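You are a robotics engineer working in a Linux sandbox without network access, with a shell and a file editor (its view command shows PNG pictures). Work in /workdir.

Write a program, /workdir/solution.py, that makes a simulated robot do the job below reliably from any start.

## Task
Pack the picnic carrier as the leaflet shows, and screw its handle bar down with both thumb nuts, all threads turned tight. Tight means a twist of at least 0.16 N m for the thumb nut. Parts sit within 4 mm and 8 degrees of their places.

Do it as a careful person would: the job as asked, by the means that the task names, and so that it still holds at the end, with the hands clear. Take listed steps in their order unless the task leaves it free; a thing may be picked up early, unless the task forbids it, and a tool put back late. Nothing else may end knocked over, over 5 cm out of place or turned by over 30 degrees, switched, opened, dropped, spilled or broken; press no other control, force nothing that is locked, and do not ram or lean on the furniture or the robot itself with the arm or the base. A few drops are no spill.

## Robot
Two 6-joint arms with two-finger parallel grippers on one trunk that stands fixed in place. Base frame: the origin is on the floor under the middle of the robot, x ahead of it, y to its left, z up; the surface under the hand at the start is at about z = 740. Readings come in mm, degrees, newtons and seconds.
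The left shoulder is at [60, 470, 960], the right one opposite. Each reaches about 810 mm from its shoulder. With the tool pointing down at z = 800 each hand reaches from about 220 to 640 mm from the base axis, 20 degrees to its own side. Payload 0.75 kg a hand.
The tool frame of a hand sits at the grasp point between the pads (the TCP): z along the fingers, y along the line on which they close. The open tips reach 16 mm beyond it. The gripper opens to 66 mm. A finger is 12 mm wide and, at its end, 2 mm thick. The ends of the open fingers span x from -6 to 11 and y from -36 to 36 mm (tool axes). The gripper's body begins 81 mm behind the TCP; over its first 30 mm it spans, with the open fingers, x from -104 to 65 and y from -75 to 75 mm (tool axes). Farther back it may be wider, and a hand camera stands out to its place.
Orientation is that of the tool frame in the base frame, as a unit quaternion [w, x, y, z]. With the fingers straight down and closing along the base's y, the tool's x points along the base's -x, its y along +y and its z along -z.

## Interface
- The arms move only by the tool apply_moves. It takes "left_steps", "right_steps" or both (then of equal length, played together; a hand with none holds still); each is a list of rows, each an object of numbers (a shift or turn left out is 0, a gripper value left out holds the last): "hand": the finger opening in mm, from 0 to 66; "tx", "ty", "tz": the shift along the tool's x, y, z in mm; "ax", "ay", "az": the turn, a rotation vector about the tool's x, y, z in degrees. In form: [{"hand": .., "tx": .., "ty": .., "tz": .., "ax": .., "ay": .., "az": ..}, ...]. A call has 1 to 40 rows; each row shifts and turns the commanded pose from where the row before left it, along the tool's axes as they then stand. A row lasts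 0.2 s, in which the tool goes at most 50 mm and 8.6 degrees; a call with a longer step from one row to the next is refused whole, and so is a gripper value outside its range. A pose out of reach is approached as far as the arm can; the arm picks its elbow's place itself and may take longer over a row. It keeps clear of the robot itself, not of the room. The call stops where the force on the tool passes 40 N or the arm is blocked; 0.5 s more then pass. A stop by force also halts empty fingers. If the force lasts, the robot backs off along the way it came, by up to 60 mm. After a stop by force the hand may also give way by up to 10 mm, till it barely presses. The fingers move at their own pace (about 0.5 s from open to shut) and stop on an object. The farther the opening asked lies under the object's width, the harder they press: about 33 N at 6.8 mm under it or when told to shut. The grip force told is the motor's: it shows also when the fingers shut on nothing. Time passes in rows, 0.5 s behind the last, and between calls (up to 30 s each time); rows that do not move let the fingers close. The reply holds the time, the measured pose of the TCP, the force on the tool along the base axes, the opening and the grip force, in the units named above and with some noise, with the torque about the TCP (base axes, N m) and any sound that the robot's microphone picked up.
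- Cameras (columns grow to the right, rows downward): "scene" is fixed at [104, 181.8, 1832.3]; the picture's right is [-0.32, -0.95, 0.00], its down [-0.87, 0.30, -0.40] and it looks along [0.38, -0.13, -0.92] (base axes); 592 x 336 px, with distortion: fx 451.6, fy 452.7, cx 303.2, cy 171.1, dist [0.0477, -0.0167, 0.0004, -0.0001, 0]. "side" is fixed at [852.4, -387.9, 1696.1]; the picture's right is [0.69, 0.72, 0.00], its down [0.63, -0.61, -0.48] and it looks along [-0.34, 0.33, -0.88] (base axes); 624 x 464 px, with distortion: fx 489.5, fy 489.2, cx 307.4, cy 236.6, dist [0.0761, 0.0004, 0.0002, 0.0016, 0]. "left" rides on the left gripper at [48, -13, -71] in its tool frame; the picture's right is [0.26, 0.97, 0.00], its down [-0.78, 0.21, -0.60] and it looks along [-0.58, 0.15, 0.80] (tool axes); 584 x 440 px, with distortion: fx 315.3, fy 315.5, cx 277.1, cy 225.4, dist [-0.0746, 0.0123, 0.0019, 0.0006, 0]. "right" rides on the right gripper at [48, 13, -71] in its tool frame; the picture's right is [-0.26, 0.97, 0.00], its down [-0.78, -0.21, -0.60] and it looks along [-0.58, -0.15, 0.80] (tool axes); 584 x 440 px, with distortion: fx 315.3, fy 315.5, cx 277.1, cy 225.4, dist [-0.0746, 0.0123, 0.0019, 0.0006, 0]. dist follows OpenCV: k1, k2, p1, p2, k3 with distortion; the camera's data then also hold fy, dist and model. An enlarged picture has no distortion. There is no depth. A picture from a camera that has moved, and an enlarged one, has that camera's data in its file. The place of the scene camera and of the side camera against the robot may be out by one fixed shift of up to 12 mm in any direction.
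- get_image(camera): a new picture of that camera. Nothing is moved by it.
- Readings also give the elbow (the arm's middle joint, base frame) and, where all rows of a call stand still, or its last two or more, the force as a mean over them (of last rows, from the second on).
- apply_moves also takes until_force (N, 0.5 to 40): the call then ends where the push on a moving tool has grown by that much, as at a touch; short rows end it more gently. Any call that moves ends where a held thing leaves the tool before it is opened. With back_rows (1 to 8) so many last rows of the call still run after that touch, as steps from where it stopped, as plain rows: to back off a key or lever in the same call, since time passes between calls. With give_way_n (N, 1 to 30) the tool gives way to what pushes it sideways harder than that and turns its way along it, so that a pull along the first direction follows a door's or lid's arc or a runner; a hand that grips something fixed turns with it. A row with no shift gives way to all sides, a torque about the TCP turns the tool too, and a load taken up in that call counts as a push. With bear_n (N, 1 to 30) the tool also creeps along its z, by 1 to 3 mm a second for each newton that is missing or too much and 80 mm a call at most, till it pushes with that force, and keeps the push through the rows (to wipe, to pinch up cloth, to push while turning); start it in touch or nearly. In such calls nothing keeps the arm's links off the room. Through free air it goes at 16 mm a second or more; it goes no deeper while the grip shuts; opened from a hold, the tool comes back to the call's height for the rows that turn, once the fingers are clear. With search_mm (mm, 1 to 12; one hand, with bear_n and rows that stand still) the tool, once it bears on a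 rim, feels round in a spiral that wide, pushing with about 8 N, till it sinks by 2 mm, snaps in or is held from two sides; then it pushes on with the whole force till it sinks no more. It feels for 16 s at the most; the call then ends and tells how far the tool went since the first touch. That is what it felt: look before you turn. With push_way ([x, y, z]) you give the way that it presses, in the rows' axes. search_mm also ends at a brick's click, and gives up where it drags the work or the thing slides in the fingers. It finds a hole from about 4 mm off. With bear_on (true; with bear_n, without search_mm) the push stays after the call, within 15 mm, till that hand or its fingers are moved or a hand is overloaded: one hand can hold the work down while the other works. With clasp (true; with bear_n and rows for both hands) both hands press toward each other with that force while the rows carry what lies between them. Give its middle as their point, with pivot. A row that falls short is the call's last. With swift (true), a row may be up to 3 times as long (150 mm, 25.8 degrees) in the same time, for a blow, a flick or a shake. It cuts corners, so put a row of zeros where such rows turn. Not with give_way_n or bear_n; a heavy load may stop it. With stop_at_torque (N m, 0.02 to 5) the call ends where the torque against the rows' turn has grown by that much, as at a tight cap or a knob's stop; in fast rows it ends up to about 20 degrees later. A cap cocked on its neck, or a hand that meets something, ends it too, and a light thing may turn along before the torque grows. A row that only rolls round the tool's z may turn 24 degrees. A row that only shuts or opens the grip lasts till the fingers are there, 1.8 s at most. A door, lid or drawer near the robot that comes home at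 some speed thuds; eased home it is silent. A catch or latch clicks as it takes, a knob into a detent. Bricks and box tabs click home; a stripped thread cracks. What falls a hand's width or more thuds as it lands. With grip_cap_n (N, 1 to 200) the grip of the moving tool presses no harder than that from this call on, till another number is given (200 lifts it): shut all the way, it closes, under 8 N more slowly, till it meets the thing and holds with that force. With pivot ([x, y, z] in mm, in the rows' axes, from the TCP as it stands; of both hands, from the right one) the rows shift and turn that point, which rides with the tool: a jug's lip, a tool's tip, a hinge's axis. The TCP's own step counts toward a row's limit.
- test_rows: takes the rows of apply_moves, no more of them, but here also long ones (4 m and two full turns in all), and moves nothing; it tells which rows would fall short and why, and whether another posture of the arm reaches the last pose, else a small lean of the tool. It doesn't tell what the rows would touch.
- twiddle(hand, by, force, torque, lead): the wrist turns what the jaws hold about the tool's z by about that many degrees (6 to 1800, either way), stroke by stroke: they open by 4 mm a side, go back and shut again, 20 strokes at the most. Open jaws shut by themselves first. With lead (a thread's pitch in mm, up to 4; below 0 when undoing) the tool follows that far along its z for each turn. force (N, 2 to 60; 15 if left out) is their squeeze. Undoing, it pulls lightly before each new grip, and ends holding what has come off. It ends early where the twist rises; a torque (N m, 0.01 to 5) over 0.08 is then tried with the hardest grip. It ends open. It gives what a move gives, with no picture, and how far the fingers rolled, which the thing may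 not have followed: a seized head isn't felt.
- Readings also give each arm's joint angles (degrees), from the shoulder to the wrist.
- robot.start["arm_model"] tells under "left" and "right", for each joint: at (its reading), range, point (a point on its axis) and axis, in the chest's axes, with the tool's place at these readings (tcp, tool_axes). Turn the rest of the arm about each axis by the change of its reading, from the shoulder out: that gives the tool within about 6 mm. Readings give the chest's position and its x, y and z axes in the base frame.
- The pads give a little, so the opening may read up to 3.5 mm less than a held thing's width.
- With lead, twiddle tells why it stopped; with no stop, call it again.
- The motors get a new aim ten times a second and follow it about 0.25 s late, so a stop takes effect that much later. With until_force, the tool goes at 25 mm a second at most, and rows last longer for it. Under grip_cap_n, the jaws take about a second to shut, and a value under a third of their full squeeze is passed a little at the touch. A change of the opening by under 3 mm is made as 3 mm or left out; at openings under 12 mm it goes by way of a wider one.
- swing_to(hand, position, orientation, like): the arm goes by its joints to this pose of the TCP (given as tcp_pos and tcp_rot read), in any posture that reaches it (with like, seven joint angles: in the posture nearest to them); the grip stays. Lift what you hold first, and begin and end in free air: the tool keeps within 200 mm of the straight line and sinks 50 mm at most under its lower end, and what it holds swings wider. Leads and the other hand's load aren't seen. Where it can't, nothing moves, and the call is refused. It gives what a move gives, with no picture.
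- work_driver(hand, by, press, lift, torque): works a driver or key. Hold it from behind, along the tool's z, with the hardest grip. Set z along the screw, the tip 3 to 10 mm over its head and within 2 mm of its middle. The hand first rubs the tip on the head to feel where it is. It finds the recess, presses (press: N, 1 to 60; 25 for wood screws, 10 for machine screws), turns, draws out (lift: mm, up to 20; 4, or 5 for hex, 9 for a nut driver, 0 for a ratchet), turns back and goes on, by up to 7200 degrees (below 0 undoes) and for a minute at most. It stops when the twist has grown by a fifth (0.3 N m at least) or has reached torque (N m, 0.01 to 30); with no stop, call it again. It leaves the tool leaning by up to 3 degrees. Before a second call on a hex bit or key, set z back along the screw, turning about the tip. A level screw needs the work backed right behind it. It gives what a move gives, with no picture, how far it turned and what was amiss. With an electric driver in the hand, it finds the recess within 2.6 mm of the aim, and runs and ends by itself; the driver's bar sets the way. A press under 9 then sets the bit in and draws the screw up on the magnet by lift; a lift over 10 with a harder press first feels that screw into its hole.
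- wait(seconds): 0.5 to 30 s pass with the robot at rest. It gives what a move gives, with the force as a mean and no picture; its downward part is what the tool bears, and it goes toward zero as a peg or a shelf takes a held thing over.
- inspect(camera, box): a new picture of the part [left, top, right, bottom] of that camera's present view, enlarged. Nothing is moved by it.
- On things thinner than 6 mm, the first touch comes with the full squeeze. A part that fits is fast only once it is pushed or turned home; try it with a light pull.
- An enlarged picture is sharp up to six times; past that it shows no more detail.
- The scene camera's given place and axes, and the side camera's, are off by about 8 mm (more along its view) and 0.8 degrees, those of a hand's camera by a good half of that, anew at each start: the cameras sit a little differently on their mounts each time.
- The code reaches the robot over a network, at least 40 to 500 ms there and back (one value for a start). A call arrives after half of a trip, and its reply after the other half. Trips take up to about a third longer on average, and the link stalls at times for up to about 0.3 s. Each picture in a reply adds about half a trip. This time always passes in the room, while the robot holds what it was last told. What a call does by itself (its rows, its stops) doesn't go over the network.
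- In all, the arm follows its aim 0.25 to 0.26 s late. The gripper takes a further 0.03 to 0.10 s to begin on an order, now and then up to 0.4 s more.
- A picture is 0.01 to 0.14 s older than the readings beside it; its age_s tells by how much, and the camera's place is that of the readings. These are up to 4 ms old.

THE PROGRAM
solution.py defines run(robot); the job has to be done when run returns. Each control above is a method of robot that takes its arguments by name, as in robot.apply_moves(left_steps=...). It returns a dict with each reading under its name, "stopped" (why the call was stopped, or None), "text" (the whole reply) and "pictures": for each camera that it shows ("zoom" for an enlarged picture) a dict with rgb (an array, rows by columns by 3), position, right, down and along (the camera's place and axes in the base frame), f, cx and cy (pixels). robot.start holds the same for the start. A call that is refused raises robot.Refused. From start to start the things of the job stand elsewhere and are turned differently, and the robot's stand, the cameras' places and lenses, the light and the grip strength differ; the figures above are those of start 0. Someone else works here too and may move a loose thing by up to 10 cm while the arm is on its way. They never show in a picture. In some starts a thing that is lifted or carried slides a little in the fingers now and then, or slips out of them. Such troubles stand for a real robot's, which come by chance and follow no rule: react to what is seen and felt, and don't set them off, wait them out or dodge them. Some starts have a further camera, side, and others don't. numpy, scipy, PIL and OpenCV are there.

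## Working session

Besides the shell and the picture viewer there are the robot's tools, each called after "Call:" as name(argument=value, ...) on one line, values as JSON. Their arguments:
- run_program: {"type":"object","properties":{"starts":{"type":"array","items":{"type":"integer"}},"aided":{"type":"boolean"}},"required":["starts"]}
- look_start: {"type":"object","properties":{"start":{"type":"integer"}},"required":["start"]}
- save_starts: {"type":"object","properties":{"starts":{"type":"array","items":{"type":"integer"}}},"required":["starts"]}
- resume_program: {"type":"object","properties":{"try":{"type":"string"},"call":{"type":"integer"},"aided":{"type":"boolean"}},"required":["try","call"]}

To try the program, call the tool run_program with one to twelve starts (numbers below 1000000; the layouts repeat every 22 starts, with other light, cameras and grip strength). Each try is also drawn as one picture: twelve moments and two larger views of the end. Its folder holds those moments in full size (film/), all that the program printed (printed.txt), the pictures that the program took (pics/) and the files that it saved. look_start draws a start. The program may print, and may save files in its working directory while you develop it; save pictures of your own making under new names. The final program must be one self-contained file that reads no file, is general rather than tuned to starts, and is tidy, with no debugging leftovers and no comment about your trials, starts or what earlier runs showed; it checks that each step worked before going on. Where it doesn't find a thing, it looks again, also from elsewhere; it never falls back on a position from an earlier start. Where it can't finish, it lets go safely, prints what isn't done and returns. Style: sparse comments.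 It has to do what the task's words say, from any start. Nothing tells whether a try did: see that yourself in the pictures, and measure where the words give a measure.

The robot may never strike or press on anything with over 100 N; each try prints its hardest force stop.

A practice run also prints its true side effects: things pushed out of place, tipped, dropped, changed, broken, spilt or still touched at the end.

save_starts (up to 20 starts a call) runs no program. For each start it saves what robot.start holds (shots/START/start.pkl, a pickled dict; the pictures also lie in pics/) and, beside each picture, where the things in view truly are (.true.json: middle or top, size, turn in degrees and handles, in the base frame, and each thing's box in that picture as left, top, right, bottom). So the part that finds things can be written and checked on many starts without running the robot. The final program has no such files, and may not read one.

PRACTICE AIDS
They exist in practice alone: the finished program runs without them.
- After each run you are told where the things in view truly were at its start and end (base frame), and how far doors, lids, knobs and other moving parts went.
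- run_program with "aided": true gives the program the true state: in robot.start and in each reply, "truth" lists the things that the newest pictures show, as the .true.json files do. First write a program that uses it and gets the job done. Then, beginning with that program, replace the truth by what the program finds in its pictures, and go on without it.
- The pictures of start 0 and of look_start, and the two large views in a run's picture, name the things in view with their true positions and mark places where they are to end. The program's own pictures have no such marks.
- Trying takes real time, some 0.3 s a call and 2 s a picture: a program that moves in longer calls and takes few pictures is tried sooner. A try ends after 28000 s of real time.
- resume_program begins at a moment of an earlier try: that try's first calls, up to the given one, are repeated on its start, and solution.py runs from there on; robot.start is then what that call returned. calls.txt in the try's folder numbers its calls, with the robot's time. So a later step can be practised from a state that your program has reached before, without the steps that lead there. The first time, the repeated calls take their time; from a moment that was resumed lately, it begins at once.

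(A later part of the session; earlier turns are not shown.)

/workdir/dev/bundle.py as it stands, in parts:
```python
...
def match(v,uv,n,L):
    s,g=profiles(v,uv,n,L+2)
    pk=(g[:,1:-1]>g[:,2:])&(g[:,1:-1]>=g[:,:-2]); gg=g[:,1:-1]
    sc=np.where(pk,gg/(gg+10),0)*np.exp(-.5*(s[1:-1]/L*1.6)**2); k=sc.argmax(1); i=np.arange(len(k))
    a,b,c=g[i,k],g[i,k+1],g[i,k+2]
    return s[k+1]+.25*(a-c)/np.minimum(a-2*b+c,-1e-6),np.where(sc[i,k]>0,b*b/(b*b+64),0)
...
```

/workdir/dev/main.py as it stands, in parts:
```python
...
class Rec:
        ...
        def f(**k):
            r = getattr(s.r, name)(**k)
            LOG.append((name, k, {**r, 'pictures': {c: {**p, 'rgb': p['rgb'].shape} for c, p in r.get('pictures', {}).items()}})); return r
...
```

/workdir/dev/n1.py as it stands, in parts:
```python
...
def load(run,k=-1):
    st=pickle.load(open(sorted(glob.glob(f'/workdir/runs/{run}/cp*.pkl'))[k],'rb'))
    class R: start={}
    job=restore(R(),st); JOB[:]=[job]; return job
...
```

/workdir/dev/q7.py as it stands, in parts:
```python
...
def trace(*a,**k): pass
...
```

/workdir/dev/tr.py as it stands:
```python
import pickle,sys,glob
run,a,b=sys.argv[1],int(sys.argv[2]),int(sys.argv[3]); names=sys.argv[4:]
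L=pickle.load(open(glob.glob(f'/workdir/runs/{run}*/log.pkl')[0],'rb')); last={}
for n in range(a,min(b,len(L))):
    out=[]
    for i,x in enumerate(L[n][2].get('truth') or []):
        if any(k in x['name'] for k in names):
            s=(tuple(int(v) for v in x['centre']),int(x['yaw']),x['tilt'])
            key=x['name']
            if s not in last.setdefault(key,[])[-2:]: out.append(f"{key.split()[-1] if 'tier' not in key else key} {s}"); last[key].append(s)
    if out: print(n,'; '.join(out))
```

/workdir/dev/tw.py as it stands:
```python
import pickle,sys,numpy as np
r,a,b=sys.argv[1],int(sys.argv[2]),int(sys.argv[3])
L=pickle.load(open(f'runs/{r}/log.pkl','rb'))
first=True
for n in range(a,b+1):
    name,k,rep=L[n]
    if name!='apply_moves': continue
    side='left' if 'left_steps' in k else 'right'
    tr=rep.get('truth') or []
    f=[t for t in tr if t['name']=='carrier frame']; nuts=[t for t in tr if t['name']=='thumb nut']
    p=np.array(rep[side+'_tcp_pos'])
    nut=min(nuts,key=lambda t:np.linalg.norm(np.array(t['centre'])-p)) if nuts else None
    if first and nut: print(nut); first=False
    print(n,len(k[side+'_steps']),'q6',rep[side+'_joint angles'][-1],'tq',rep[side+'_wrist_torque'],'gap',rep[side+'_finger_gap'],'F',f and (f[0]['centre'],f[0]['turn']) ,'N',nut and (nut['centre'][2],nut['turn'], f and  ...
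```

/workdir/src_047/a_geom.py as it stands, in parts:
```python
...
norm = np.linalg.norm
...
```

```bash
cd /workdir && sed -i "s/\['turn'\]/['yaw']/g; s/if first and nut: print(nut); first=False/pass/" dev/tw.py && python3 dev/tw.py 052_start97 1008 1044 | cut -c1-170; python3 dev/tw.py 052_start99 880 899 | cut -c1-170
```

```text
1008 2 q6 -144.9 tq [0.14, -0.04, 0.07] gap 26.6 F ([385.0, -19.0, 836.0], -90.0) N (932.0, 37.0, 127.0)
1009 2 q6 -144.8 tq [0.18, -0.03, 0.11] gap 25.8 F ([385.0, -19.0, 836.0], -90.0) N (932.0, 37.0, 127.0)
1010 1 q6 -144.8 tq [0.09, 0.1, 0.09] gap 25.8 F ([385.0, -19.0, 836.0], -90.0) N (932.0, 37.0, 127.0)
1011 20 q6 112.2 tq [-0.07, -0.03, -0.25] gap 25.2 F ([385.0, -19.0, 836.0], -90.0) N (931.0, 160.0, 250.0)
1012 3 q6 111.8 tq [0.02, -0.04, 0.1] gap 44.2 F ([385.0, -19.0, 836.0], -90.0) N (931.0, 160.0, 250.0)
1014 36 q6 -59.5 tq [0.03, -0.13, -0.11] gap 44.2 F ([385.0, -19.0, 836.0], -90.0) N (931.0, 160.0, 250.0)
1016 5 q6 -59.5 tq [-0.02, 0.1, 0.04] gap 44.2 F ([385.0, -19.0, 836.0], -90.0) N (931.0, 160.0, 250.0)
1017 1 q6 -59.5 tq [0.14, -0.05, -0.03] gap 44.2 F ([385.0, -19.0, 836.0], -90.0) N (931.0, 160.0, 250.0)
1018 1 q6 -59.5 tq [-0.01, -0.03, -0.07] gap 44.2 F ([385.0, -19.0, 836.0], -90.0) N (931.0, 160.0, 250.0)
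1019 1 q6 -60.0 tq [0.05, -0.11, -0.09] gap 44.2 F ([385.0, -19.0, 836.0], -90.0) N (931.0, 160.0, 250.0)
1020 2 q6 -59.9 tq [0.08, -0.06, -0.06] gap 26.7 F ([385.0, -19.0, 836.0], -90.0) N (931.0, 160.0, 250.0)
1021 2 q6 -59.9 tq [0.0, 0.12, -0.08] gap 25.9 F ([385.0, -19.0, 836.0], -90.0) N (931.0, 160.0, 250.0)
1022 1 q6 -59.9 tq [-0.26, 0.19, -0.08] gap 25.9 F ([385.0, -19.0, 836.0], -90.0) N (931.0, 160.0, 250.0)
1023 1 q6 -58.2 tq [-0.14, 0.03, 0.41] gap 25.9 F ([385.0, -19.0, 836.0], -90.0) N (931.0, 160.0, 250.0)
1024 1 q6 -57.3 tq [-0.15, 0.01, 0.38] gap 25.9 F ([385.0, -19.0, 836.0], -90.0) N (931.0, 160.0, 250.0)
1025 1 q6 -56.1 tq [-0.14, -0.02, 0.4] gap 25.9 F ([385.0, -19.0, 836.0], -90.0) N (931.0, 160.0, 250.0)
1026 1 q6 -55.1 tq [-0.12, -0.02, 0.37] gap 25.9 F ([385.0, -19.0, 836.0], -90.0) N (931.0, 160.0, 250.0)
1027 1 q6 -54.2 tq [-0.06, -0.01, 0.37] gap 25.9 F ([385.0, -19.0, 836.0], -90.0) N (931.0, 159.0, 249.0)
1028 1 q6 -53.1 tq [-0.08, 0.03, 0.32] gap 25.9 F ([385.0, -19.0, 836.0], -90.0) N (931.0, 159.0, 249.0)
1029 1 q6 -52.0 tq [0.0, -0.11, 0.3] gap 25.9 F ([385.0, -19.0, 836.0], -90.0) N (931.0, 159.0, 249.0)
1030 1 q6 -51.0 tq [-0.17, 0.04, 0.28] gap 25.9 F ([385.0, -19.0, 836.0], -90.0) N (931.0, 159.0, 249.0)
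1031 1 q6 -50.0 tq [-0.1, 0.02, 0.3] gap 25.9 F ([385.0, -19.0, 836.0], -90.0) N (931.0, 159.0, 249.0)
1032 1 q6 -49.0 tq [-0.13, -0.02, 0.3] gap 25.9 F ([385.0, -19.0, 836.0], -90.0) N (931.0, 159.0, 249.0)
1033 1 q6 -48.1 tq [-0.15, -0.02, 0.26] gap 25.9 F ([385.0, -19.0, 836.0], -90.0) N (931.0, 159.0, 249.0)
1034 1 q6 -46.8 tq [-0.06, -0.01, 0.3] gap 25.9 F ([385.0, -19.0, 836.0], -90.0) N (931.0, 159.0, 249.0)
1035 1 q6 -46.0 tq [-0.1, -0.02, 0.21] gap 25.8 F ([385.0, -19.0, 836.0], -90.0) N (931.0, 159.0, 249.0)
1036 1 q6 -42.3 tq [0.07, -0.03, 0.11] gap 25.6 F ([385.0, -19.0, 836.0], -90.0) N (931.0, 159.0, 249.0)
1037 1 q6 -40.0 tq [-0.07, -0.03, 0.27] gap 25.6 F ([385.0, -19.0, 836.0], -90.0) N (931.0, 159.0, 249.0)
1038 1 q6 -39.0 tq [-0.08, -0.04, 0.3] gap 25.5 F ([385.0, -19.0, 836.0], -90.0) N (931.0, 159.0, 249.0)
1039 1 q6 -38.1 tq [-0.08, 0.0, 0.31] gap 25.5 F ([385.0, -19.0, 836.0], -90.0) N (931.0, 158.0, 248.0)
1040 1 q6 -37.2 tq [-0.1, -0.02, 0.38] gap 25.5 F ([385.0, -19.0, 836.0], -90.0) N (931.0, 158.0, 248.0)
1041 1 q6 -36.1 tq [-0.11, -0.06, 0.42] gap 25.3 F ([384.0, -19.0, 836.0], -90.0) N (931.0, 158.0, 248.0)
1042 1 q6 -35.1 tq [-0.03, 0.0, 0.44] gap 25.3 F ([384.0, -19.0, 836.0], -90.0) N (931.0, 158.0, 248.0)
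1043 1 q6 -35.6 tq [-0.03, -0.21, -0.24] gap 25.3 F ([384.0, -19.0, 836.0], -90.0) N (931.0, 158.0, 248.0)
1044 2 q6 -36.2 tq [-0.03, -0.1, -0.07] gap 35.4 F ([384.0, -19.0, 836.0], -90.0) N (931.0, 158.0, 248.0)
880 2 q6 -145.1 tq [-0.14, 0.0, -0.11] gap 26.4 F ([350.0, 31.0, 836.0], -82.0) N (931.0, -171.0, 271.0)
881 2 q6 -145.2 tq [-0.18, 0.04, -0.07] gap 25.8 F ([350.0, 31.0, 836.0], -82.0) N (931.0, -171.0, 271.0)
882 1 q6 -145.2 tq [0.04, 0.14, 0.06] gap 25.8 F ([350.0, 31.0, 836.0], -82.0) N (931.0, -171.0, 271.0)
883 20 q6 69.6 tq [0.03, -0.11, -0.17] gap 25.6 F ([350.0, 32.0, 836.0], -82.0) N (931.0, -23.0, 59.0)
884 3 q6 69.2 tq [0.13, -0.03, 0.01] gap 43.6 F ([350.0, 32.0, 836.0], -82.0) N (931.0, -23.0, 59.0)
886 26 q6 -59.4 tq [0.1, 0.0, -0.1] gap 43.6 F ([350.0, 32.0, 836.0], -82.0) N (931.0, -23.0, 59.0)
888 5 q6 -59.5 tq [-0.05, 0.11, -0.12] gap 43.6 F ([350.0, 32.0, 836.0], -82.0) N (931.0, -23.0, 59.0)
889 1 q6 -59.5 tq [0.11, -0.04, -0.08] gap 43.6 F ([350.0, 32.0, 836.0], -82.0) N (931.0, -23.0, 59.0)
890 1 q6 -59.5 tq [-0.07, 0.06, -0.12] gap 43.6 F ([350.0, 32.0, 836.0], -82.0) N (931.0, -23.0, 59.0)
891 1 q6 -59.3 tq [-0.06, -0.04, 0.13] gap 43.6 F ([350.0, 32.0, 836.0], -82.0) N (931.0, -23.0, 59.0)
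892 1 q6 -59.4 tq [0.06, -0.11, -0.07] gap 43.6 F ([350.0, 32.0, 836.0], -82.0) N (931.0, -23.0, 59.0)
893 2 q6 -59.6 tq [0.08, -0.12, -0.09] gap 25.9 F ([350.0, 32.0, 836.0], -82.0) N (931.0, -23.0, 59.0)
894 2 q6 -59.6 tq [-0.19, 0.32, -0.07] gap 25.3 F ([350.0, 32.0, 836.0], -82.0) N (931.0, -23.0, 59.0)
895 1 q6 -59.6 tq [0.02, -0.04, -0.09] gap 25.3 F ([350.0, 32.0, 836.0], -82.0) N (931.0, -23.0, 59.0)
896 1 q6 -57.7 tq [-0.11, 0.14, 0.37] gap 25.5 F ([350.0, 32.0, 836.0], -82.0) N (931.0, -23.0, 59.0)
897 1 q6 -56.7 tq [-0.08, 0.17, 0.41] gap 25.5 F ([350.0, 32.0, 836.0], -82.0) N (931.0, -23.0, 59.0)
898 1 q6 -57.4 tq [-0.21, 0.1, -0.22] gap 25.5 F ([350.0, 32.0, 836.0], -82.0) N (931.0, -23.0, 59.0)
899 2 q6 -57.4 tq [0.02, -0.13, -0.01] gap 35.5 F ([350.0, 32.0, 836.0], -82.0) N (931.0, -23.0, 59.0)
```

```bash
cd /workdir && cat > dev/tw2.py <<'EOF'
import pickle,sys,glob,re,numpy as np
for r in sorted(glob.glob(f'runs/{sys.argv[1]}*')):
    L=pickle.load(open(f'{r}/log.pkl','rb'))
    for line in open(f'{r}/trace.txt'):
        m=re.match(r'(\d+)   twists ([\d.]+) \[(.*)\]',line)
        if not m: continue
        e=int(m[1]); tw=[float(x) for x in m[3].split()]; out=[]; last=None
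        for i,n in enumerate(range(e-len(tw)+1,e+1)):
            name,k,rep=L[n]; side='left' if 'left_steps' in k else 'right'
            tr=rep['truth']; f=[t for t in tr if t['name']=='carrier frame'][0]; p=np.array(rep[side+'_tcp_pos'])
            nut=min([t for t in tr if t['name']=='thumb nut'],key=lambda t:np.linalg.norm(np.array(t['centre'])-p))
            a,q=nut['yaw']-f['yaw'],rep[side+'_joint angles'][-1]
            if last is None: a0,q0,f0=a,q,f['yaw']
            elif abs((a-last+180)%360-180)>.5: out.append(f'{(last-a+180)%360-180:+.0f}@{tw[i]:.2f}')
            last=a
        print(r[-2:],f'wrist {q-q0:.0f} nut {(a0-a+180)%360-180:.0f} frame {(f0-f["yaw"]+180)%360-180:.0f} max {max(tw):.2f}',' '.join(out)[:130])
EOF
python3 dev/tw2.py 052
```

```text
88 wrist 17 nut 0 frame 0 max 0.33 
88 wrist -5 nut 4 frame 0 max 0.30 +2@0.20 +1@0.23 +1@0.30
89 wrist 22 nut 2 frame 0 max 0.33 +1@0.18 +1@0.33
89 wrist -14 nut 2 frame 0 max 0.28 +1@0.14 +1@0.27
90 wrist 3 nut 1 frame 0 max 0.33 +1@0.28
90 wrist -22 nut 2 frame 0 max 0.32 +1@0.17 +1@0.28
91 wrist -20 nut 5 frame 0 max 0.32 +1@0.15 +1@0.06 +1@0.20 +1@0.22 +1@0.32
91 wrist 22 nut 9 frame 0 max 0.30 +1@0.14 +1@0.14 +1@0.17 +1@0.13 +1@0.22 +1@0.22 +1@0.27 +1@0.26 +1@0.30
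92 wrist 11 nut 0 frame 0 max 0.34 
92 wrist 7 nut 6 frame 0 max 0.30 +2@0.25 +1@0.18 +1@0.30 +1@0.30 +1@0.29
93 wrist -17 nut 1 frame 0 max 0.28 +1@0.27
93 wrist 9 nut 1 frame 0 max 0.32 +1@0.24
94 wrist -6 nut 0 frame 0 max 0.26 
94 wrist 10 nut 3 frame 0 max 0.29 +1@0.12 +1@0.27 +1@0.29
95 wrist 15 nut 0 frame 0 max 0.28 
95 wrist -40 nut 4 frame 0 max 0.25 +1@0.15 +1@0.14 +1@0.20 +1@0.20
96 wrist -10 nut 10 frame 0 max 0.31 +2@0.10 +1@0.12 +1@0.15 +1@0.19 +1@0.23 +1@0.26 +2@0.25 +1@0.31
96 wrist 8 nut 0 frame 0 max 0.30 
97 wrist -14 nut 1 frame 0 max 0.29 +1@0.29
97 wrist 25 nut 2 frame 0 max 0.30 +1@0.23 +1@0.17
98 wrist -37 nut 6 frame 0 max 0.28 +2@0.10 +1@0.22 +1@0.09 +1@0.23 +1@0.21
98 wrist 26 nut 4 frame 0 max 0.31 +1@0.08 +1@0.22 +1@0.31 +1@0.30
99 wrist -31 nut 2 frame 0 max 0.31 +1@0.18 +1@0.06
99 wrist 3 nut 0 frame 0 max 0.31 
```

```bash
cd /workdir && awk '$1>=605 && $1<=700' runs/052_start96/trace.txt | grep -v 'register\|carrier\|study\|EXAM' | cut -c1-130 | head -70; python3 dev/tr.py 052_start96 600 700 'sake flask' 'sake cup' | head -30
```

```text
607   held 0.57 227 [-0.11 -0.01 -0.52  0.3  -0.3   0.11] gap 39.90
619   aligned [ 2.42 -0.6  28.64 -0.43 -0.05 -0.21]
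621   wiggled 7 [ 1.5  -3.24 13.71 -0.42 -0.23 -0.25]
623   held 0.59 229 [-0.1  -0.01 -0.49  0.31 -0.34  0.12] gap 39.90
623   bottom [ 5.41  2.7   9.85  0.55 -0.64 -0.24]
626   held 0.54 230 [-0.1  -0.01 -0.45  0.35 -0.4   0.13] gap 39.90
638   aligned [-0.64 -0.83 28.46 -0.31 -0.03  0.13]
640   wiggled 7 [-0.46 -3.89 17.1  -0.74 -0.55 -0.36]
641   held 0.59 229 [-0.1  -0.01 -0.41  0.32 -0.38  0.12] gap 39.90
641   bottom [ 4.37  0.24 17.31  0.45 -0.83 -0.65]
644   held 0.56 229 [-0.1  -0.01 -0.39  0.35 -0.4   0.14] gap 39.90
656   aligned [ 1.4  -2.64 28.19 -0.51 -0.41 -0.42]
658   wiggled 7 [ 3.6  -3.75 18.32 -0.84 -0.56 -0.25]
659   held 0.57 228 [-0.09  0.01 -0.35  0.4  -0.35  0.15] gap 39.70
659   bottom [ 3.95  3.56 17.81  0.69 -0.96 -0.29]
660 AGAIN the cup does not go in
664   held 0.56 228 [-0.17  0.06 -0.21  0.32 -0.4   0.12] gap 39.70
666   down [ 1.77 -0.89  0.99 -0.14 -0.46  0.17]
671 spot cup 0.48 0.66 [ 1.69 -1.16  0.04 -0.    0.    0.  ] 1.00
680 fetch cup 5.48 0 [374.24 -66.14]
683 spot cup 0.49 0.62 [ 0.    0.05  0.   -0.   -0.    0.  ] 1.00
686   near cup 0.41 0.64 1.00 194 [-0.03  0.16  0.49 -0.01 -0.    0.  ]
690 took cup left tilt 20.00 gap 40.10 [ 0.59  0.21 -0.17 -0.17 -0.06  0.11] q [ -39.   71.   42.  -16.   56. -119.]
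692   held 0.52 235 [-0.13  0.1  -2.64  0.25  0.07  0.1 ] gap 39.90
694   held 0.56 234 [-0.13  0.1  -2.66  0.3  -0.02  0.11] gap 39.90
697   aligned [-0.39  0.23 20.75  0.16  0.09 -0.27]
699   wiggled 7 [ 1.46 -0.38  7.44 -0.08 -0.08  0.26]
600 flask ((307, -67, 812), 5, 0); cup ((374, -66, 891), 83, 1); flask ((373, -67, 812), -179, 0); cup ((308, -66, 864), -101, 0)
601 cup ((377, -66, 878), 83, 1)
602 cup ((377, -65, 878), 83, 1); cup ((308, -66, 864), -101, 0)
603 cup ((376, -69, 869), 82, 0)
604 cup ((375, -69, 869), 82, 0); cup ((308, -66, 864), -101, 0)
605 cup ((378, -72, 890), 82, 0)
606 cup ((378, -70, 893), 82, 0); cup ((308, -66, 864), -101, 0)
608 cup ((377, -67, 891), 82, 1)
609 cup ((375, -68, 891), 82, 0); cup ((308, -66, 864), -101, 0)
610 cup ((377, -68, 891), 82, 1)
611 cup ((376, -67, 890), 82, 0); cup ((308, -66, 864), -101, 0)
612 cup ((375, -67, 891), 82, 0)
613 cup ((376, -68, 892), 82, 1); cup ((308, -66, 864), -101, 0)
614 cup ((376, -67, 892), 82, 1)
615 cup ((376, -69, 893), 82, 1); cup ((308, -66, 864), -101, 0)
616 cup ((375, -68, 893), 82, 1)
617 cup ((378, -67, 893), 82, 1); cup ((308, -66, 864), -101, 0)
618 cup ((376, -69, 893), 82, 1)
619 cup ((376, -67, 893), 82, 1); cup ((308, -66, 864), -101, 0)
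620 cup ((375, -69, 880), 82, 0)
621 cup ((375, -69, 878), 82, 0); cup ((308, -66, 864), -101, 0)
622 cup ((376, -72, 874), 82, 1); flask ((374, -68, 812), -179, 1)
623 flask ((307, -67, 812), 5, 0)
624 cup ((378, -76, 896), 81, 2); flask ((373, -67, 812), -179, 0); cup ((308, -66, 864), -101, 0)
625 cup ((377, -72, 893), 82, 1)
626 cup ((377, -71, 893), 82, 0); cup ((308, -66, 864), -101, 0)
627 cup ((374, -69, 890), 82, 1)
628 cup ((373, -68, 890), 82, 1); cup ((308, -66, 864), -101, 0)
630 cup ((374, -69, 890), 82, 1)
631 cup ((374, -68, 890), 82, 1); cup ((308, -66, 864), -101, 0)
```

```bash
cd /workdir && awk '$1>=535 && $1<=607' runs/052_start96/trace.txt | grep -v 'register\|carrier\|study\|EXAM' | cut -c1-130 | head -70; sed -n 60,213p src/d_arm.py
```

```text
535   held 0.50 232 [-0.31  0.07 -0.3   0.07  0.02  0.03] gap 39.90
538   held 0.55 228 [-0.21 -0.01 -0.53  0.13 -0.17  0.05] gap 39.90
544   aligned [ 0.18  0.3  22.28 -0.01  0.17 -0.34]
546   wiggled 7 [ 0.37 -3.81 13.79 -0.48 -0.38  0.24]
548   held 0.58 230 [-0.17 -0.01 -0.6   0.15 -0.19  0.06] gap 39.90
548   bottom [ 2.26  2.06  5.82  0.56 -0.64  0.65]
551   held 0.57 229 [-0.15 -0.03 -0.62  0.17 -0.22  0.06] gap 39.90
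563   aligned [ 0.42 -1.16 25.37 -0.37 -0.24 -0.1 ]
565   wiggled 7 [ 0.13 -2.95 14.19 -0.6  -0.54 -0.3 ]
566   held 0.58 229 [-0.14 -0.04 -0.59  0.16 -0.26  0.06] gap 39.90
566   bottom [ 3.06 -0.09 14.2   0.58 -0.56 -0.24]
569   held 0.56 228 [-0.16 -0.03 -0.58  0.23 -0.27  0.09] gap 39.90
581   aligned [ 1.41 -1.38 27.99 -0.44 -0.25  0.  ]
583   wiggled 7 [ 0.6  -3.65 13.21 -0.51 -0.23 -0.25]
585   held 0.62 227 [-0.12 -0.02 -0.6   0.23 -0.27  0.09] gap 39.90
585   bottom [ 3.88  2.87  6.36  0.58 -0.89 -0.22]
588   held 0.56 227 [-0.13 -0.02 -0.57  0.27 -0.29  0.1 ] gap 39.90
600   aligned [ 0.12  0.04 26.88 -0.28 -0.61  0.08]
602   wiggled 7 [ 3.03  0.97 13.97 -0.37 -0.5   0.38]
604   held 0.57 227 [-0.12  0.   -0.54  0.26 -0.31  0.1 ] gap 39.90
604   bottom [ 2.21  1.68  4.24  0.11 -0.1  -0.03]
607   held 0.57 227 [-0.11 -0.01 -0.52  0.3  -0.3   0.11] gap 39.90

    """The step in hand has to be planned anew."""


def between(A, B, s):
    return nudged(A, s * offset(B, A))


class Arm(Chain):
    """One arm. Poses are true ones: the joints' zero errors, sag and slack are made up for here."""
    SLACK = np.array([0.28, 0.68, 0.35, 0.05, 0.05, 0.35])

    def __init__(self, robot, side):
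        start = robot.start
        super().__init__(start['arm_model'][side], start['chest position'])
        self.robot, self.side, self.both = robot, side, [self]
        self.base, self.zero, self.bias, self.lean = np.eye(4), np.zeros(6), np.zeros(6), np.zeros(6)
        self.note(start)
        self.told_eye = inv(self.read) @ View(start['pictures'][side]).told
        self.eye, self.levers = self.told_eye, np.zeros((0, 7))
        self.aim, self.load, self.parked = None, None, False

    def note(self, reply):
        w, x, y, z = reply[self.side + '_tcp_rot']
        self.read = pose(reply[self.side + '_tcp_pos'], Rotation.from_quat([x, y, z, w]).as_matrix())
        self.gap, self.twist = reply[self.side + '_finger_gap'], -self.read[:3, 2] @ reply[self.side + '_wrist_torque']
        self.angles = reply[self.side + '_joint angles']

    def call(self, control, **arguments):
        reply = control(**arguments)
        for arm in self.both:
            arm.note(reply)
        if self.load:
            self.load.T = self.T @ self.load.held
        if reply['stopped']: trace('STOP', self.side, reply['stopped'][:110]) #D
        return reply

    def tool(self, q):
        return self.base @ self.fk(q + self.zero)

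    def joints(self, T):
        return self.ik(inv(self.base) @ T) - self.zero

    @property
    def q(self):
        return self.ik(self.read)

    @property
    def T(self):
        return self.tool(self.q)

    def look(self, box=None):
        """The camera's told place is the newest reading, once its lever and its fixed shift against the TCP's are taken off."""
        view = photograph(self.robot, self.side, box)
        place, R = view.told[:3, 3], view.told[:3, :3] @ self.told_eye[:3, :3].T
        self.levers = np.vstack([self.levers, np.c_[R, np.eye(3), place - self.read[:3, 3]]])
        apart = self.levers[-3:, :6] @ np.linalg.lstsq(self.levers[:, :6], self.levers[:, 6], rcond=None)[0]
        self.read = pose(place - apart, R)
        view.joints, view.gap = self.q, self.gap
        return self.hang(view)

    def hang(self, view):
        """Give a view of this hand's camera its pose, by the present calibration."""
        view.tool = self.tool(view.joints)
        view.T, view.bodies = view.tool @ self.eye, [(finger_shape(view.gap), view.tool, 1.0)]
        return view

    def command(self, q):
        return self.fk(q - self.sag(q) + self.bias + self.lean * self.SLACK)

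    def sync(self):
        """Set the robot's own aim, which no reading tells, to where the arm stands. Only in free air."""
        self.lean = np.zeros(6)
        for _ in range(5):
            self.aim = self.command(np.clip(self.q, self.LOW, self.HIGH))
            x, y, z, w = Rotation.from_matrix(self.aim[:3, :3]).as_quat().tolist()
            try:
                return self.call(self.robot.swing_to, hand=self.side, position=self.aim[:3, 3].tolist(),
                                 orientation=[w, x, y, z], like=list(self.angles))
            except self.robot.Refused:
                row = dict(zip(('tx', 'ty', 'tz'), (20 * self.read[2, :3]).tolist()))
                self.call(self.robot.apply_moves, **{self.side + '_steps': [row]})
        raise Trouble(f'the {self.side} arm is stuck')

    def send(self, rows, gap=None, **options):
        """Run the rows. False if a torque limit stopped them; any other stop, or a lost load, is a mishap."""
        if gap is not None:
            rows[0]['hand'] = float(gap)
        self.parked = False
        for k in range(0, len(rows), 40):
            reply, load = self.call(self.robot.apply_moves, **{self.side + '_steps': rows[k:k + 40]}, **options), self.load
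            if reply['stopped']:
                self.lean = np.zeros(6)
                self.aim = self.command(self.q)
            if load and self.gap < 0.45 * load.grip.width:
                self.load = None
                load.lose()
                raise Again(f'the {load.name} slipped from the hand')
            if reply['stopped'] and 'stop_at_torque' in options:
                return False
            if reply['stopped'] or 'out of reach' in reply['text']:
                if not reply['stopped']: trace('REACH', reply['text'][reply['text'].index('out of reach'):][:150], self.q) #D
                raise Again(f'the {self.side} arm did not get where it was sent')
        return True

    def play(self, aims, gap=None, **options):
        rows = []
        for aim in aims:
            step = offset(aim, self.aim)
            parts, start = int(max(norm(step[:3]) / 48, norm(step[3:]) / 8.3)) + 1, self.aim
            for k in range(1, parts + 1):
                D, self.aim = inv(self.aim) @ between(start, aim, k / parts), between(start, aim, k / parts)
                rows.append(dict(zip(('tx', 'ty', 'tz', 'ax', 'ay', 'az'), np.r_[D[:3, 3], turn_of(D[:3, :3])].tolist())))
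        return self.send(rows, gap, **options)

    def roll(self, angle, step=23.0, **options):
        count = int(np.ceil(abs(angle) / step)) or 1
        self.aim, self.lean[5] = self.aim @ pose(R=turn(Z * angle)), np.sign(angle)
        return self.send([{'az': float(angle) / count} for _ in range(count)], **options)

    def follow(self, path, gap=None, learn=True, **options):
        """Run through joint positions, one a row."""
        aims, last = [], self.q
        path = np.clip(path, self.LOW - 3, self.HIGH + 3)
        for q in path:
            moving = np.abs(q - last) > 0.04
            self.lean, last = np.where(moving, np.sign(q - last), self.lean), np.where(moving, q, last)
            aims.append(self.command(q))
        self.play(aims, gap, **options)
        if learn:
            self.bias = np.clip(self.bias + 0.5 * np.clip(path[-1] - self.q, -0.7, 0.7), -0.8, 0.8)

    def line(self, T, speed=100.0, start=None):
        """Joint positions along a straight line, with gentle ends."""
        start = self.T if start is None else start
        step = offset(T, start)
        n = int(np.ceil(7.5 * max(norm(step[:3]), 3 * norm(step[3:]), 0.01) / speed))
        s = np.arange(1, n + 1) / n
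        return self.joints(np.array([nudged(start, step * k * k * (3 - 2 * k)) for k in s]))

    def move(self, T, speed=100.0, **options):
        self.follow(self.line(T, speed), **options)

    def settle(self, T, within=0.6, point=(0, 0, 0), tries=11):
        """Correct until a point of the tool is where the pose T would have it, asking less with each try."""
        for k in range(tries):
            miss, ease = put(T, point) - put(self.T, point), 1 + 0.2 * k
            if norm(miss * [1, 1, 0.5]) < within * ease and norm(offset(T, self.T)[3:]) < 0.6 * ease:
                break
            self.follow([self.joints(T)])

    def fingers(self, gap, **options):
        self.play([self.aim] * 2, gap, **options)
```

```bash
cd /workdir && cat > dev/aim.py <<'EOF'
import pickle,sys,re,numpy as np
from scipy.spatial.transform import Rotation as Ro
r,side,a,b=sys.argv[1],sys.argv[2],int(sys.argv[3]),int(sys.argv[4])
L=pickle.load(open(f'runs/{r}/log.pkl','rb'))
np.set_printoptions(precision=1,suppress=True,linewidth=200)
def P(p,q):
    T=np.eye(4);T[:3,3]=p;T[:3,:3]=Ro.from_quat([*q[1:],q[0]]).as_matrix();return T
aim=None
for n,(name,k,rep) in enumerate(L[:b+1]):
    if name=='swing_to' and k['hand']==side: aim=P(k['position'],k['orientation'])
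    elif name=='apply_moves' and side+'_steps' in k:
        for row in k[side+'_steps']:
            D=np.eye(4);D[:3,3]=[row.get(x,0) for x in('tx','ty','tz')];D[:3,:3]=Ro.from_rotvec([row.get(x,0) for x in('ax','ay','az')],degrees=True).as_matrix();aim=aim@D
    else: continue
    read=P(rep[side+'_tcp_pos'],rep[side+'_tcp_rot'])
    if rep['stopped']: aim=read
    if n>=a:
        extra=[l for l in rep['text'].split('\n') if not re.match(r'(time|left_|right_|chest|truth)',l)]
        print(n,name[:5],len(k.get(side+'_steps',[])),read[:3,3],'read-aim',read[:3,3]-aim[:3,3],Ro.from_matrix(read[:3,:3]@aim[:3,:3].T).as_rotvec(degrees=True),np.array(rep[side+'_joint angles']).round(0),' '.join(extra)[:60])
EOF
python3 dev/aim.py 052_start96 left 520 566 | cut -c1-190; python3 dev/aim.py 052_start96 left 688 700 | cut -c1-190
```

```text
526 apply 28 [337.8 184.7 842.9] read-aim [-0.2 -1.7 -1.8] [ 0.4  0.4 -0.3] [ 37.  22.   0. 105.  20.  58.  68.] left joints allow a turn about the tool's z of: [240.0, -100
528 apply 5 [325.9 176.7 783.6] read-aim [ 1.8  1.2 -1.8] [0.5 0.3 0.4] [ 39.  29.   0. 108.  24.  49.  64.] left joints allow a turn about the tool's z of: [240.0, -110
529 apply 1 [326.2 177.4 782.6] read-aim [-5.3  2.2 -5.1] [ 1.   0.9 -0.3] [ 39.  29.   0. 108.  24.  49.  64.] left joints allow a turn about the tool's z of: [240.0, -110
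531 apply 7 [327.3 176.8 759. ] read-aim [-5.1  1.9 -4.1] [ 1.1  1.  -0.2] [ 39.  33.   0. 108.  25.  46.  62.] left joints allow a turn about the tool's z of: [230.0, -110
532 apply 2 [327.9 176.6 758.7] read-aim [-4.5  1.7 -4.4] [ 0.8  1.1 -0.4] [ 39.  33.   0. 108.  26.  46.  62.] left joints allow a turn about the tool's z of: [230.0, -110
533 apply 2 [328.  176.5 758.7] read-aim [-4.4  1.6 -4.4] [ 0.8  1.1 -0.4] [ 39.  33.   0. 108.  26.  46.  62.] left joints allow a turn about the tool's z of: [230.0, -110
534 apply 17 [374.6 -64.3 927.6] read-aim [  1.8   2.  -12.9] [ 1.5  0.9 -0.4] [ 57.  48.   0.  41.   9.  74. 143.] left joints allow a turn about the tool's z of: [310.0, -30.
536 apply 3 [376.6 -62.  902.3] read-aim [ -1.2  -0.4 -25.3] [ 2.3  1.7 -0.2] [ 56.  48.   0.  46.  10.  69. 142.] left joints allow a turn about the tool's z of: [310.0, -30.
537 apply 3 [374.8 -63.2 892.9] read-aim [  2.3   2.1 -26. ] [2.2 1.6 0.4] [ 57.  48.   0.  48.   9.  67. 142.] left joints allow a turn about the tool's z of: [310.0, -30.
539 apply 3 [374.9 -63.3 891.3] read-aim [ -2.7  -0.6 -24.3] [ 2.1  1.3 -0.2] [ 57.  48.   0.  49.   9.  66. 142.] left joints allow a turn about the tool's z of: [310.0, -30.
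540 apply 1 [374.4 -62.7 889.4] read-aim [ -3.   -0.6 -26. ] [ 2.   1.4 -0.1] [ 57.  48.   0.  49.  10.  66. 142.] left joints allow a turn about the tool's z of: [310.0, -30.
541 apply 1 [373.7 -60.8 889. ] read-aim [ -4.    0.7 -26.2] [ 2.3  1.7 -0.3] [ 57.  48.   0.  49.  10.  67. 142.] left joints allow a turn about the tool's z of: [310.0, -30.
542 apply 1 [375.  -61.7 889.3] read-aim [ -2.4  -0.8 -11.1] [ 1.   0.6 -0.6] [ 56.  48.   0.  49.  10.  66. 142.] left joints allow a turn about the tool's z of: [310.0, -30.
543 apply 1 [374.8 -60.6 888.2] read-aim [ -1.7   0.2 -12.1] [1.3 0.7 0. ] [ 56.  48.   0.  49.   9.  66. 142.] left joints allow a turn about the tool's z of: [310.0, -30.
544 apply 1 [373.9 -60.3 888.1] read-aim [ -2.2   0.8 -12.4] [ 1.4  1.  -0.3] [ 56.  48.   0.  49.  10.  67. 141.] left joints allow a turn about the tool's z of: [310.0, -30.
545 apply 40 [374.  -63.9 880.8] read-aim [ 2.8  1.1 -6.6] [1.  0.6 0.6] [ 57.  48.   0.  50.  10.  65. 142.] left joints allow a turn about the tool's z of: [310.0, -30.
546 apply 3 [373.7 -64.2 879.6] read-aim [ 2.5  0.8 -6.8] [1.  0.6 0.6] [ 57.  49.   0.  50.  10.  65. 142.] left joints allow a turn about the tool's z of: [310.0, -30.
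547 apply 6 [376.  -63.2 872.5] read-aim [-0.5 -1.2 -7.5] [ 0.8  0.4 -0. ] [ 57.  49.   0.  51.  10.  63. 141.] left joints allow a turn about the tool's z of: [310.0, -30.
549 apply 7 [377.9 -64.6 891.3] read-aim [ -2.8   2.5 -32. ] [ 3.   1.7 -0.4] [ 57.  48.   0.  48.   9.  66. 142.] left joints allow a turn about the tool's z of: [310.0, -30.
550 apply 1 [375.4 -61.9 891.5] read-aim [ -1.9   1.2 -27.3] [2.6 1.6 0.4] [ 57.  48.   0.  48.   9.  67. 142.] left joints allow a turn about the tool's z of: [310.0, -30.
552 apply 3 [374.9 -61.7 890. ] read-aim [ -0.7   0.5 -25.7] [ 2.5  1.5 -0.1] [ 57.  48.   0.  49.  10.  66. 142.] left joints allow a turn about the tool's z of: [310.0, -30.
553 apply 1 [373.6 -62.7 890.1] read-aim [  3.7   2.8 -25.6] [ 2.3  1.4 -0.1] [ 57.  48.   0.  49.  10.  66. 142.] left joints allow a turn about the tool's z of: [310.0, -30.
554 apply 1 [373.3 -63.1 890.3] read-aim [  2.9   2.1 -25.3] [ 2.1  1.6 -0.1] [ 57.  48.   0.  49.  10.  66. 142.] left joints allow a turn about the tool's z of: [310.0, -30.
555 apply 1 [372.7 -63.  889.3] read-aim [  1.8   1.9 -26.2] [ 2.2  1.3 -0.1] [ 57.  48.   0.  50.  10.  66. 142.] left joints allow a turn about the tool's z of: [310.0, -30.
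556 apply 1 [373.7 -62.2 889.7] read-aim [ -2.8  -0.6 -25.9] [ 2.4  1.5 -0.1] [ 57.  48.   0.  50.  10.  66. 142.] left joints allow a turn about the tool's z of: [310.0, -30.
557 apply 1 [374.2 -61.9 889.9] read-aim [ -2.4  -0.3 -25.8] [ 2.4  1.5 -0. ] [ 57.  48.   0.  50.  10.  66. 142.] left joints allow a turn about the tool's z of: [310.0, -30.
558 apply 1 [374.2 -61.8 890.1] read-aim [ -2.3  -0.1 -25.6] [2.4 1.5 0. ] [ 57.  48.   0.  50.  10.  66. 142.] left joints allow a turn about the tool's z of: [310.0, -30.
559 apply 1 [374.4 -62.  890.2] read-aim [ -1.9  -0.2 -25.5] [2.5 1.4 0. ] [ 57.  48.   0.  50.  10.  66. 142.] left joints allow a turn about the tool's z of: [310.0, -30.
560 apply 1 [374.4 -62.  890.4] read-aim [ -1.8  -0.1 -25.4] [2.5 1.2 0.1] [ 57.  48.   0.  50.  10.  66. 142.] left joints allow a turn about the tool's z of: [310.0, -30.
561 apply 1 [373.2 -61.2 890.5] read-aim [ -2.8   0.8 -25.3] [2.7 1.5 0.1] [ 57.  48.   0.  50.  10.  66. 142.] left joints allow a turn about the tool's z of: [310.0, -30.
562 apply 1 [373.3 -61.2 890.8] read-aim [ -2.7   0.8 -25. ] [2.6 1.6 0.1] [ 57.  48.   0.  50.  10.  66. 142.] left joints allow a turn about the tool's z of: [310.0, -30.
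563 apply 1 [373.8 -61.9 891.3] read-aim [  2.8   3.  -24.4] [2.4 1.5 0.6] [ 57.  48.   0.  50.  10.  66. 142.] left joints allow a turn about the tool's z of: [310.0, -30.
564 apply 40 [373.4 -63.3 881.2] read-aim [ 3.3  0.8 -6.5] [1.1 0.6 0.5] [ 57.  48.   0.  51.  10.  64. 141.] left joints allow a turn about the tool's z of: [310.0, -30.
565 apply 3 [373.3 -63.5 880.1] read-aim [ 3.2  0.6 -6.6] [1.1 0.4 0.4] [ 57.  48.   0.  51.  10.  64. 141.] left joints allow a turn about the tool's z of: [310.0, -30.
688 apply 1 [501.5  51.3 757. ] read-aim [-1.   5.5 -7.9] [0.6 0.7 0.6] [ 39.  59.   0.  54.  16.  56. 119.] left joints allow a turn about the tool's z of: [290.0, -50.
689 apply 2 [499.8  49.8 755.6] read-aim [-2.7  4.  -9.3] [0.6 0.7 0.2] [ 39.  59.   0.  54.  16.  56. 119.] left joints allow a turn about the tool's z of: [290.0, -50.
690 apply 2 [499.8  49.8 755.6] read-aim [-2.7  4.  -9.3] [0.6 0.7 0.2] [ 39.  59.   0.  54.  16.  56. 119.] left joints allow a turn about the tool's z of: [290.0, -50.
691 apply 11 [372.4 -60.8 924.1] read-aim [ -0.5   3.  -25.1] [ 2.2  1.3 -0.3] [ 57.  47.   0.  44.   9.  73. 143.] left joints allow a turn about the tool's z of: [310.0, -30.
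693 apply 7 [374.5 -60.7 891. ] read-aim [-4.4  1.2 -6.7] [ 0.8  0.5 -0.1] [ 57.  48.   0.  49.   9.  67. 142.] left joints allow a turn about the tool's z of: [310.0, -30.
695 apply 3 [374.9 -60.9 887.2] read-aim [-3.6  1.4 -6.7] [1.  0.3 0. ] [ 57.  48.   0.  49.   9.  67. 142.] left joints allow a turn about the tool's z of: [310.0, -30.
696 apply 1 [374.7 -60.7 886.1] read-aim [-3.3  1.8 -7.1] [1.  0.2 0.1] [ 57.  48.   0.  49.   9.  67. 142.] left joints allow a turn about the tool's z of: [310.0, -30.
697 apply 1 [373.6 -61.1 885.1] read-aim [ -5.3   3.6 -12.2] [ 1.7  0.7 -0.2] [ 57.  49.   0.  49.  10.  67. 142.] left joints allow a turn about the tool's z of: [310.0, -30.
698 apply 40 [374.8 -61.2 872.9] read-aim [-3.   1.6 -7. ] [1.1 0.4 0.3] [ 56.  49.   0.  50.  10.  65. 142.] left joints allow a turn about the tool's z of: [310.0, -30.
699 apply 3 [375.2 -61.5 871.8] read-aim [-2.6  1.3 -7.1] [1.  0.3 0.1] [ 56.  49.   0.  50.  10.  65. 142.] left joints allow a turn about the tool's z of: [310.0, -30.
700 apply 3 [374.3 -62.4 864.9] read-aim [ 1.7  3.5 -7.5] [0.5 0.3 0.8] [ 56.  49.   0.  51.  10.  63. 141.] left joints allow a turn about the tool's z of: [310.0, -30.
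```

```bash
cd /workdir && cat dev/sim.py | head -70; cat dev/acc.py | head -30; sed -n 1,58p src/d_arm.py
```

```text
exec(open('/workdir/dev/off.py').read())
import lay
checkpoint=lambda *a:None
trace=lambda *a,**k:None
Arm.look=lambda s:None
def clear_of(j,part,T,gap):
    P=put(T,shadow(put(pose(R=T[:3,:3]),part.hull.corners))@T[:3,:3])[:,:2]
    return cKDTree(j.points(part)[:,:2]).query(P)[0].min()>gap and not any(o.holds(np.r_[T[:2,3],TABLE+5],0) for o in j.things(part)) and P[:,0].min()>205
class Dry(Job):
    def take(s,arm,t,g):
        if s.moves and s.rng.random()<s.moves and t is not s.frame:
            for _ in range(100):
                a=s.rng.uniform(0,6.3); T=shifted(t.T,s.rng.uniform(55,95)*np.array([np.cos(a),np.sin(a),0]))
                if aground(t.kind,t.T) and clear_of(s,t,T,15) and min(norm(T[:3,3]+15*Z-b.shoulder) for b in s.arms)<735:
                    t.T=T; s.moves=0; s.out.append(f'MOVED {t.name} {T[:2,3].round()}'); raise Again('moved')
        arm.load=t; t.grip=g; t.held=inv(g.G); s.out.append(f'{t.name[:5]}:{arm.side[0]}{g.tilt:.0f}'); s.count+=1
    def slip(s,arm,goal):
        t=arm.load
        if s.slips and s.rng.random()<s.slips:
            S=stances(t.kind); S=S[0] if s.rng.random()<0.4 else S[s.rng.integers(len(S))]; p=t.T[:3,3]+s.rng.uniform(0.15,1)*(goal-t.T)[:3,3]
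            for k in range(400):
                T=level((*(p[:2]+s.rng.normal(0,10+k/3+25*(S[2,2]<.5),2)),TABLE),s.rng.uniform(0,360))@S
                if clear_of(s,t,T,1): break
            t.T=T; t.shaken=True; arm.load=None; s.slips*=0.5; s.out.append(f'SLIP {t.name} {T[:2,3].round()} tilt {tilt_of(T):.0f} {np.degrees(np.arctan2(T[1,2],T[0,2])):.0f}'); raise Again('slip')
    def put_down(s,arm,T,g): s.slip(arm,T); arm.load.T=resting(arm.load.kind,T); arm.load=None; s.out[-1]+='v'
    def calibrate(s,n): s.calibration.sights=[1]
    def search(s,w):
        for t in w: t.lost=t.T is None
    def carry_frame(s,path): s.frame.T=path[-1]; s.out.append(f'FRAME{path[-1][:2,3].round()}{yaw_of(path[-1]):.0f}')
    def pack(s,name,seats):
        arm,seat,g=s.fetch(name,seats); t=arm.load; T=s.frame.T@pose(seat); s.slip(arm,T)
        t.seat=pose(seat); t.T=T; arm.load=None
    def tighten(s,n): n.tight=True
    def check_stack(s): pass
    def travel(s,*a): pass
    def see_carrier(s,*a): pass
    def park_both(s): pass
    def clear_hand(s,a): pass
def dry(n,seed,moves,slips):
    st=pickle.load(open(f'/workdir/shots/{n}/start.pkl','rb')); j=Dry(type('R',(),{'start':st,'Refused':KeyError})); j.out=[]; t0=time.time()
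    j.rng=np.random.default_rng(seed*100+n); j.moves,j.slips,j.count=moves,slips,0; e=j.rng.normal(0,4,3)*[1,1,0]*bool(seed)
    for a in j.arms: a.zero=j.rng.normal(0,1,6)*[1,.5,.5,2.5,2.5,1]*bool(seed)
    for t in lay.things(n):
        if t['name']=='leaflet': continue
        x=next(x for x in [j.frame]+j.parts if x.name==NAME.get(t['name'],t['name']) and x.lost); x.T=shifted(truth_pose(t),e); x.lost=False
    j.leaflet.T=level((max(t.T[0,3]+t.radius for t in j.parts if t.kind!='bar')+130,0,TABLE),0); j.leaflet.lost=False
    j.measure_desk(); j.calibrate(0); j.prepare=lambda:None; ok='ok'
    try: j.work()
    except Trouble as e: ok='TROUBLE '+str(e)
    return j,ok,time.time()-t0
if __name__=='__main__':
    seeds,moves,slips=eval(sys.argv[1]),float(sys.argv[2]),float(sys.argv[3])
    for seed in seeds:
        for n in eval(sys.argv[4]):
            j,ok,t=dry(n,seed,moves,slips)
            print(n,seed,f'{t:.0f}s',j.count,ok,*[o for o in j.out if o[:4] in ('SLIP','MOVE','FRAM') or len(sys.argv)>5],flush=True)
exec(open('/workdir/dev/off.py').read())
import re
def final(run):
    L=pickle.load(open(run+'/log.pkl','rb'))
    seen={}
    for n,k,r in L[::-1]:
        t=r.get('truth')
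        if t and len(t)>=14: return t
    return None
for run in sorted(sum([glob.glob(f'/workdir/runs/{a}*') for a in sys.argv[1:]],[])):
    t=final(run)
    if not t: print(run,'no truth'); continue
    fr=t[0]; bar=next(x for x in t if x['name']=='handle bar'); nuts=[x for x in t if x['name']=='thumb nut']
    F=truth_pose(fr)
    d=np.array(nuts[0]['centre'][:2])-nuts[1]['centre'][:2]
    if abs(norm(d)-2*POST)<3:
        y=np.degrees(np.arctan2(d[1],d[0])); y=fr['yaw']+wrap(y-fr['yaw'],180)
        c=(np.array(nuts[0]['centre'][:2])+nuts[1]['centre'][:2]+fr['centre'][:2])/3
        F=level((*c,TABLE),y)
    cps=sorted(glob.glob(run+'/cp*.pkl')); st=pickle.load(open(cps[-1],'rb'))
    names=['frame','leaflet']+[n for n,s in STEPS for _ in s]
    print('==',os.path.basename(run))
    for x in t[1:]:
        name=NAME.get(x['name'],x['name']); p=put(inv(F),x['centre'])
        if name in ('nut','leaflet'): continue
        seat=min(dict(STEPS)[name],key=lambda s:norm(p[:2]-s[:2]))
        est=[d['seat'] for n,d in zip(names,st['things']) if n==name and d['seat'] is not None and norm(d['seat'][:2,3]-seat[:2])<10]
        e=est[0][:2,3]-seat[:2] if est else np.zeros(2)
        print(f"{name:11s} true {p[0]-seat[0]:5.1f} {p[1]-seat[1]:5.1f} |{norm(p[:2]-seat[:2]):4.1f}| yaw {wrap(x['yaw']-yaw_of(F),90) if name.split()[-1] in('tier','lid','divider','bar') else 0:5.1f} tilt {x['tilt']} z {x['centre'][2]}   est {e[0]:5.1f} {e[1]:5.1f}")


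def spin(axis, a):
    """Rotation matrices about a coordinate axis for an array of angles."""
    c, s = np.cos(np.radians(a)), np.sin(np.radians(a))
    R = np.zeros(np.shape(a) + (3, 3))
    i, j = (axis + 1) % 3, (axis + 2) % 3
    R[..., axis, axis], R[..., i, i], R[..., j, j], R[..., j, i], R[..., i, j] = 1, c, c, s, -s
    return R


class Chain:
    """Kinematics of one arm: bearing, shoulder, elbow, forearm roll, wrist pitch, tool roll."""
    LOW = np.array([-170, -88, 22, -100, 4, -160.0])
    HIGH = np.array([170, 78, 160, 100, 123, 160.0])

    def __init__(self, model, chest):
        p = np.array(model['point'], float)
        self.shoulder = p[1] + np.round(chest)
        self.upper, self.fore, self.hand = norm(p[3] - p[1]), norm(p[5] - p[3]), norm(model['tcp'] - p[5])

    def reaches(self, q):
        return ((q >= self.LOW) & (q <= self.HIGH)).all(-1)

    def links(self, q):
        """The poses of the forearm, at the elbow, and of the tool."""
        base = spin(2, q[..., 0])
        F, T = np.zeros((2,) + q.shape[:-1] + (4, 4)) + np.eye(4)
        F[..., :3, :3] = base @ spin(1, q[..., 1] + q[..., 2])
        F[..., :3, 3] = self.shoulder + self.upper * (base @ spin(1, q[..., 1]))[..., 2]
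        T[..., :3, :3] = F[..., :3, :3] @ spin(2, q[..., 3]) @ spin(1, q[..., 4]) @ spin(2, q[..., 5])
        T[..., :3, 3] = F[..., :3, 3] + self.fore * F[..., :3, 2] + self.hand * T[..., :3, 2]
        return F, T

    def fk(self, q):
        return self.links(q)[1]

    def ik(self, T):
        d = T[..., :3, 3] - self.hand * T[..., :3, 2] - self.shoulder
        a, b, c = self.upper, self.fore, norm(d, axis=-1)
        bearing = np.degrees(np.arctan2(d[..., 1], d[..., 0]))
        bend = np.arccos(np.clip((c * c - a * a - b * b) / (2 * a * b), -1, 0.96))
        lean = np.degrees(np.arccos(d[..., 2] / c) - np.arctan2(b * np.sin(bend), a + b * np.cos(bend)))
        bend = np.degrees(bend)
        R = np.swapaxes(spin(2, bearing) @ spin(1, lean + bend), -1, -2) @ T[..., :3, :3]
        wrist = np.degrees([np.arctan2(R[..., 1, 2], R[..., 0, 2]), np.arccos(np.clip(R[..., 2, 2], -1, 1)),
                            np.arctan2(R[..., 2, 1], -R[..., 2, 0])])
        return np.stack([bearing, lean, bend, *wrist], -1)

    def sag(self, q):
        F, T = self.links(q)
        e, w, t = (np.hypot(*(p - self.shoulder)[:2]) for p in (F[:3, 3], put(F, Z * self.fore), T[:3, 3]))
        e *= np.sign(q[1])
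        return np.array([0, 1.42e-3 * 0.85 * (e + w + 0.47 * t), 1.67e-3 * (0.85 * w + 0.4 * t - 1.25 * e), 0, 0, 0])


class Trouble(Exception):
    """The job can't go on."""
```

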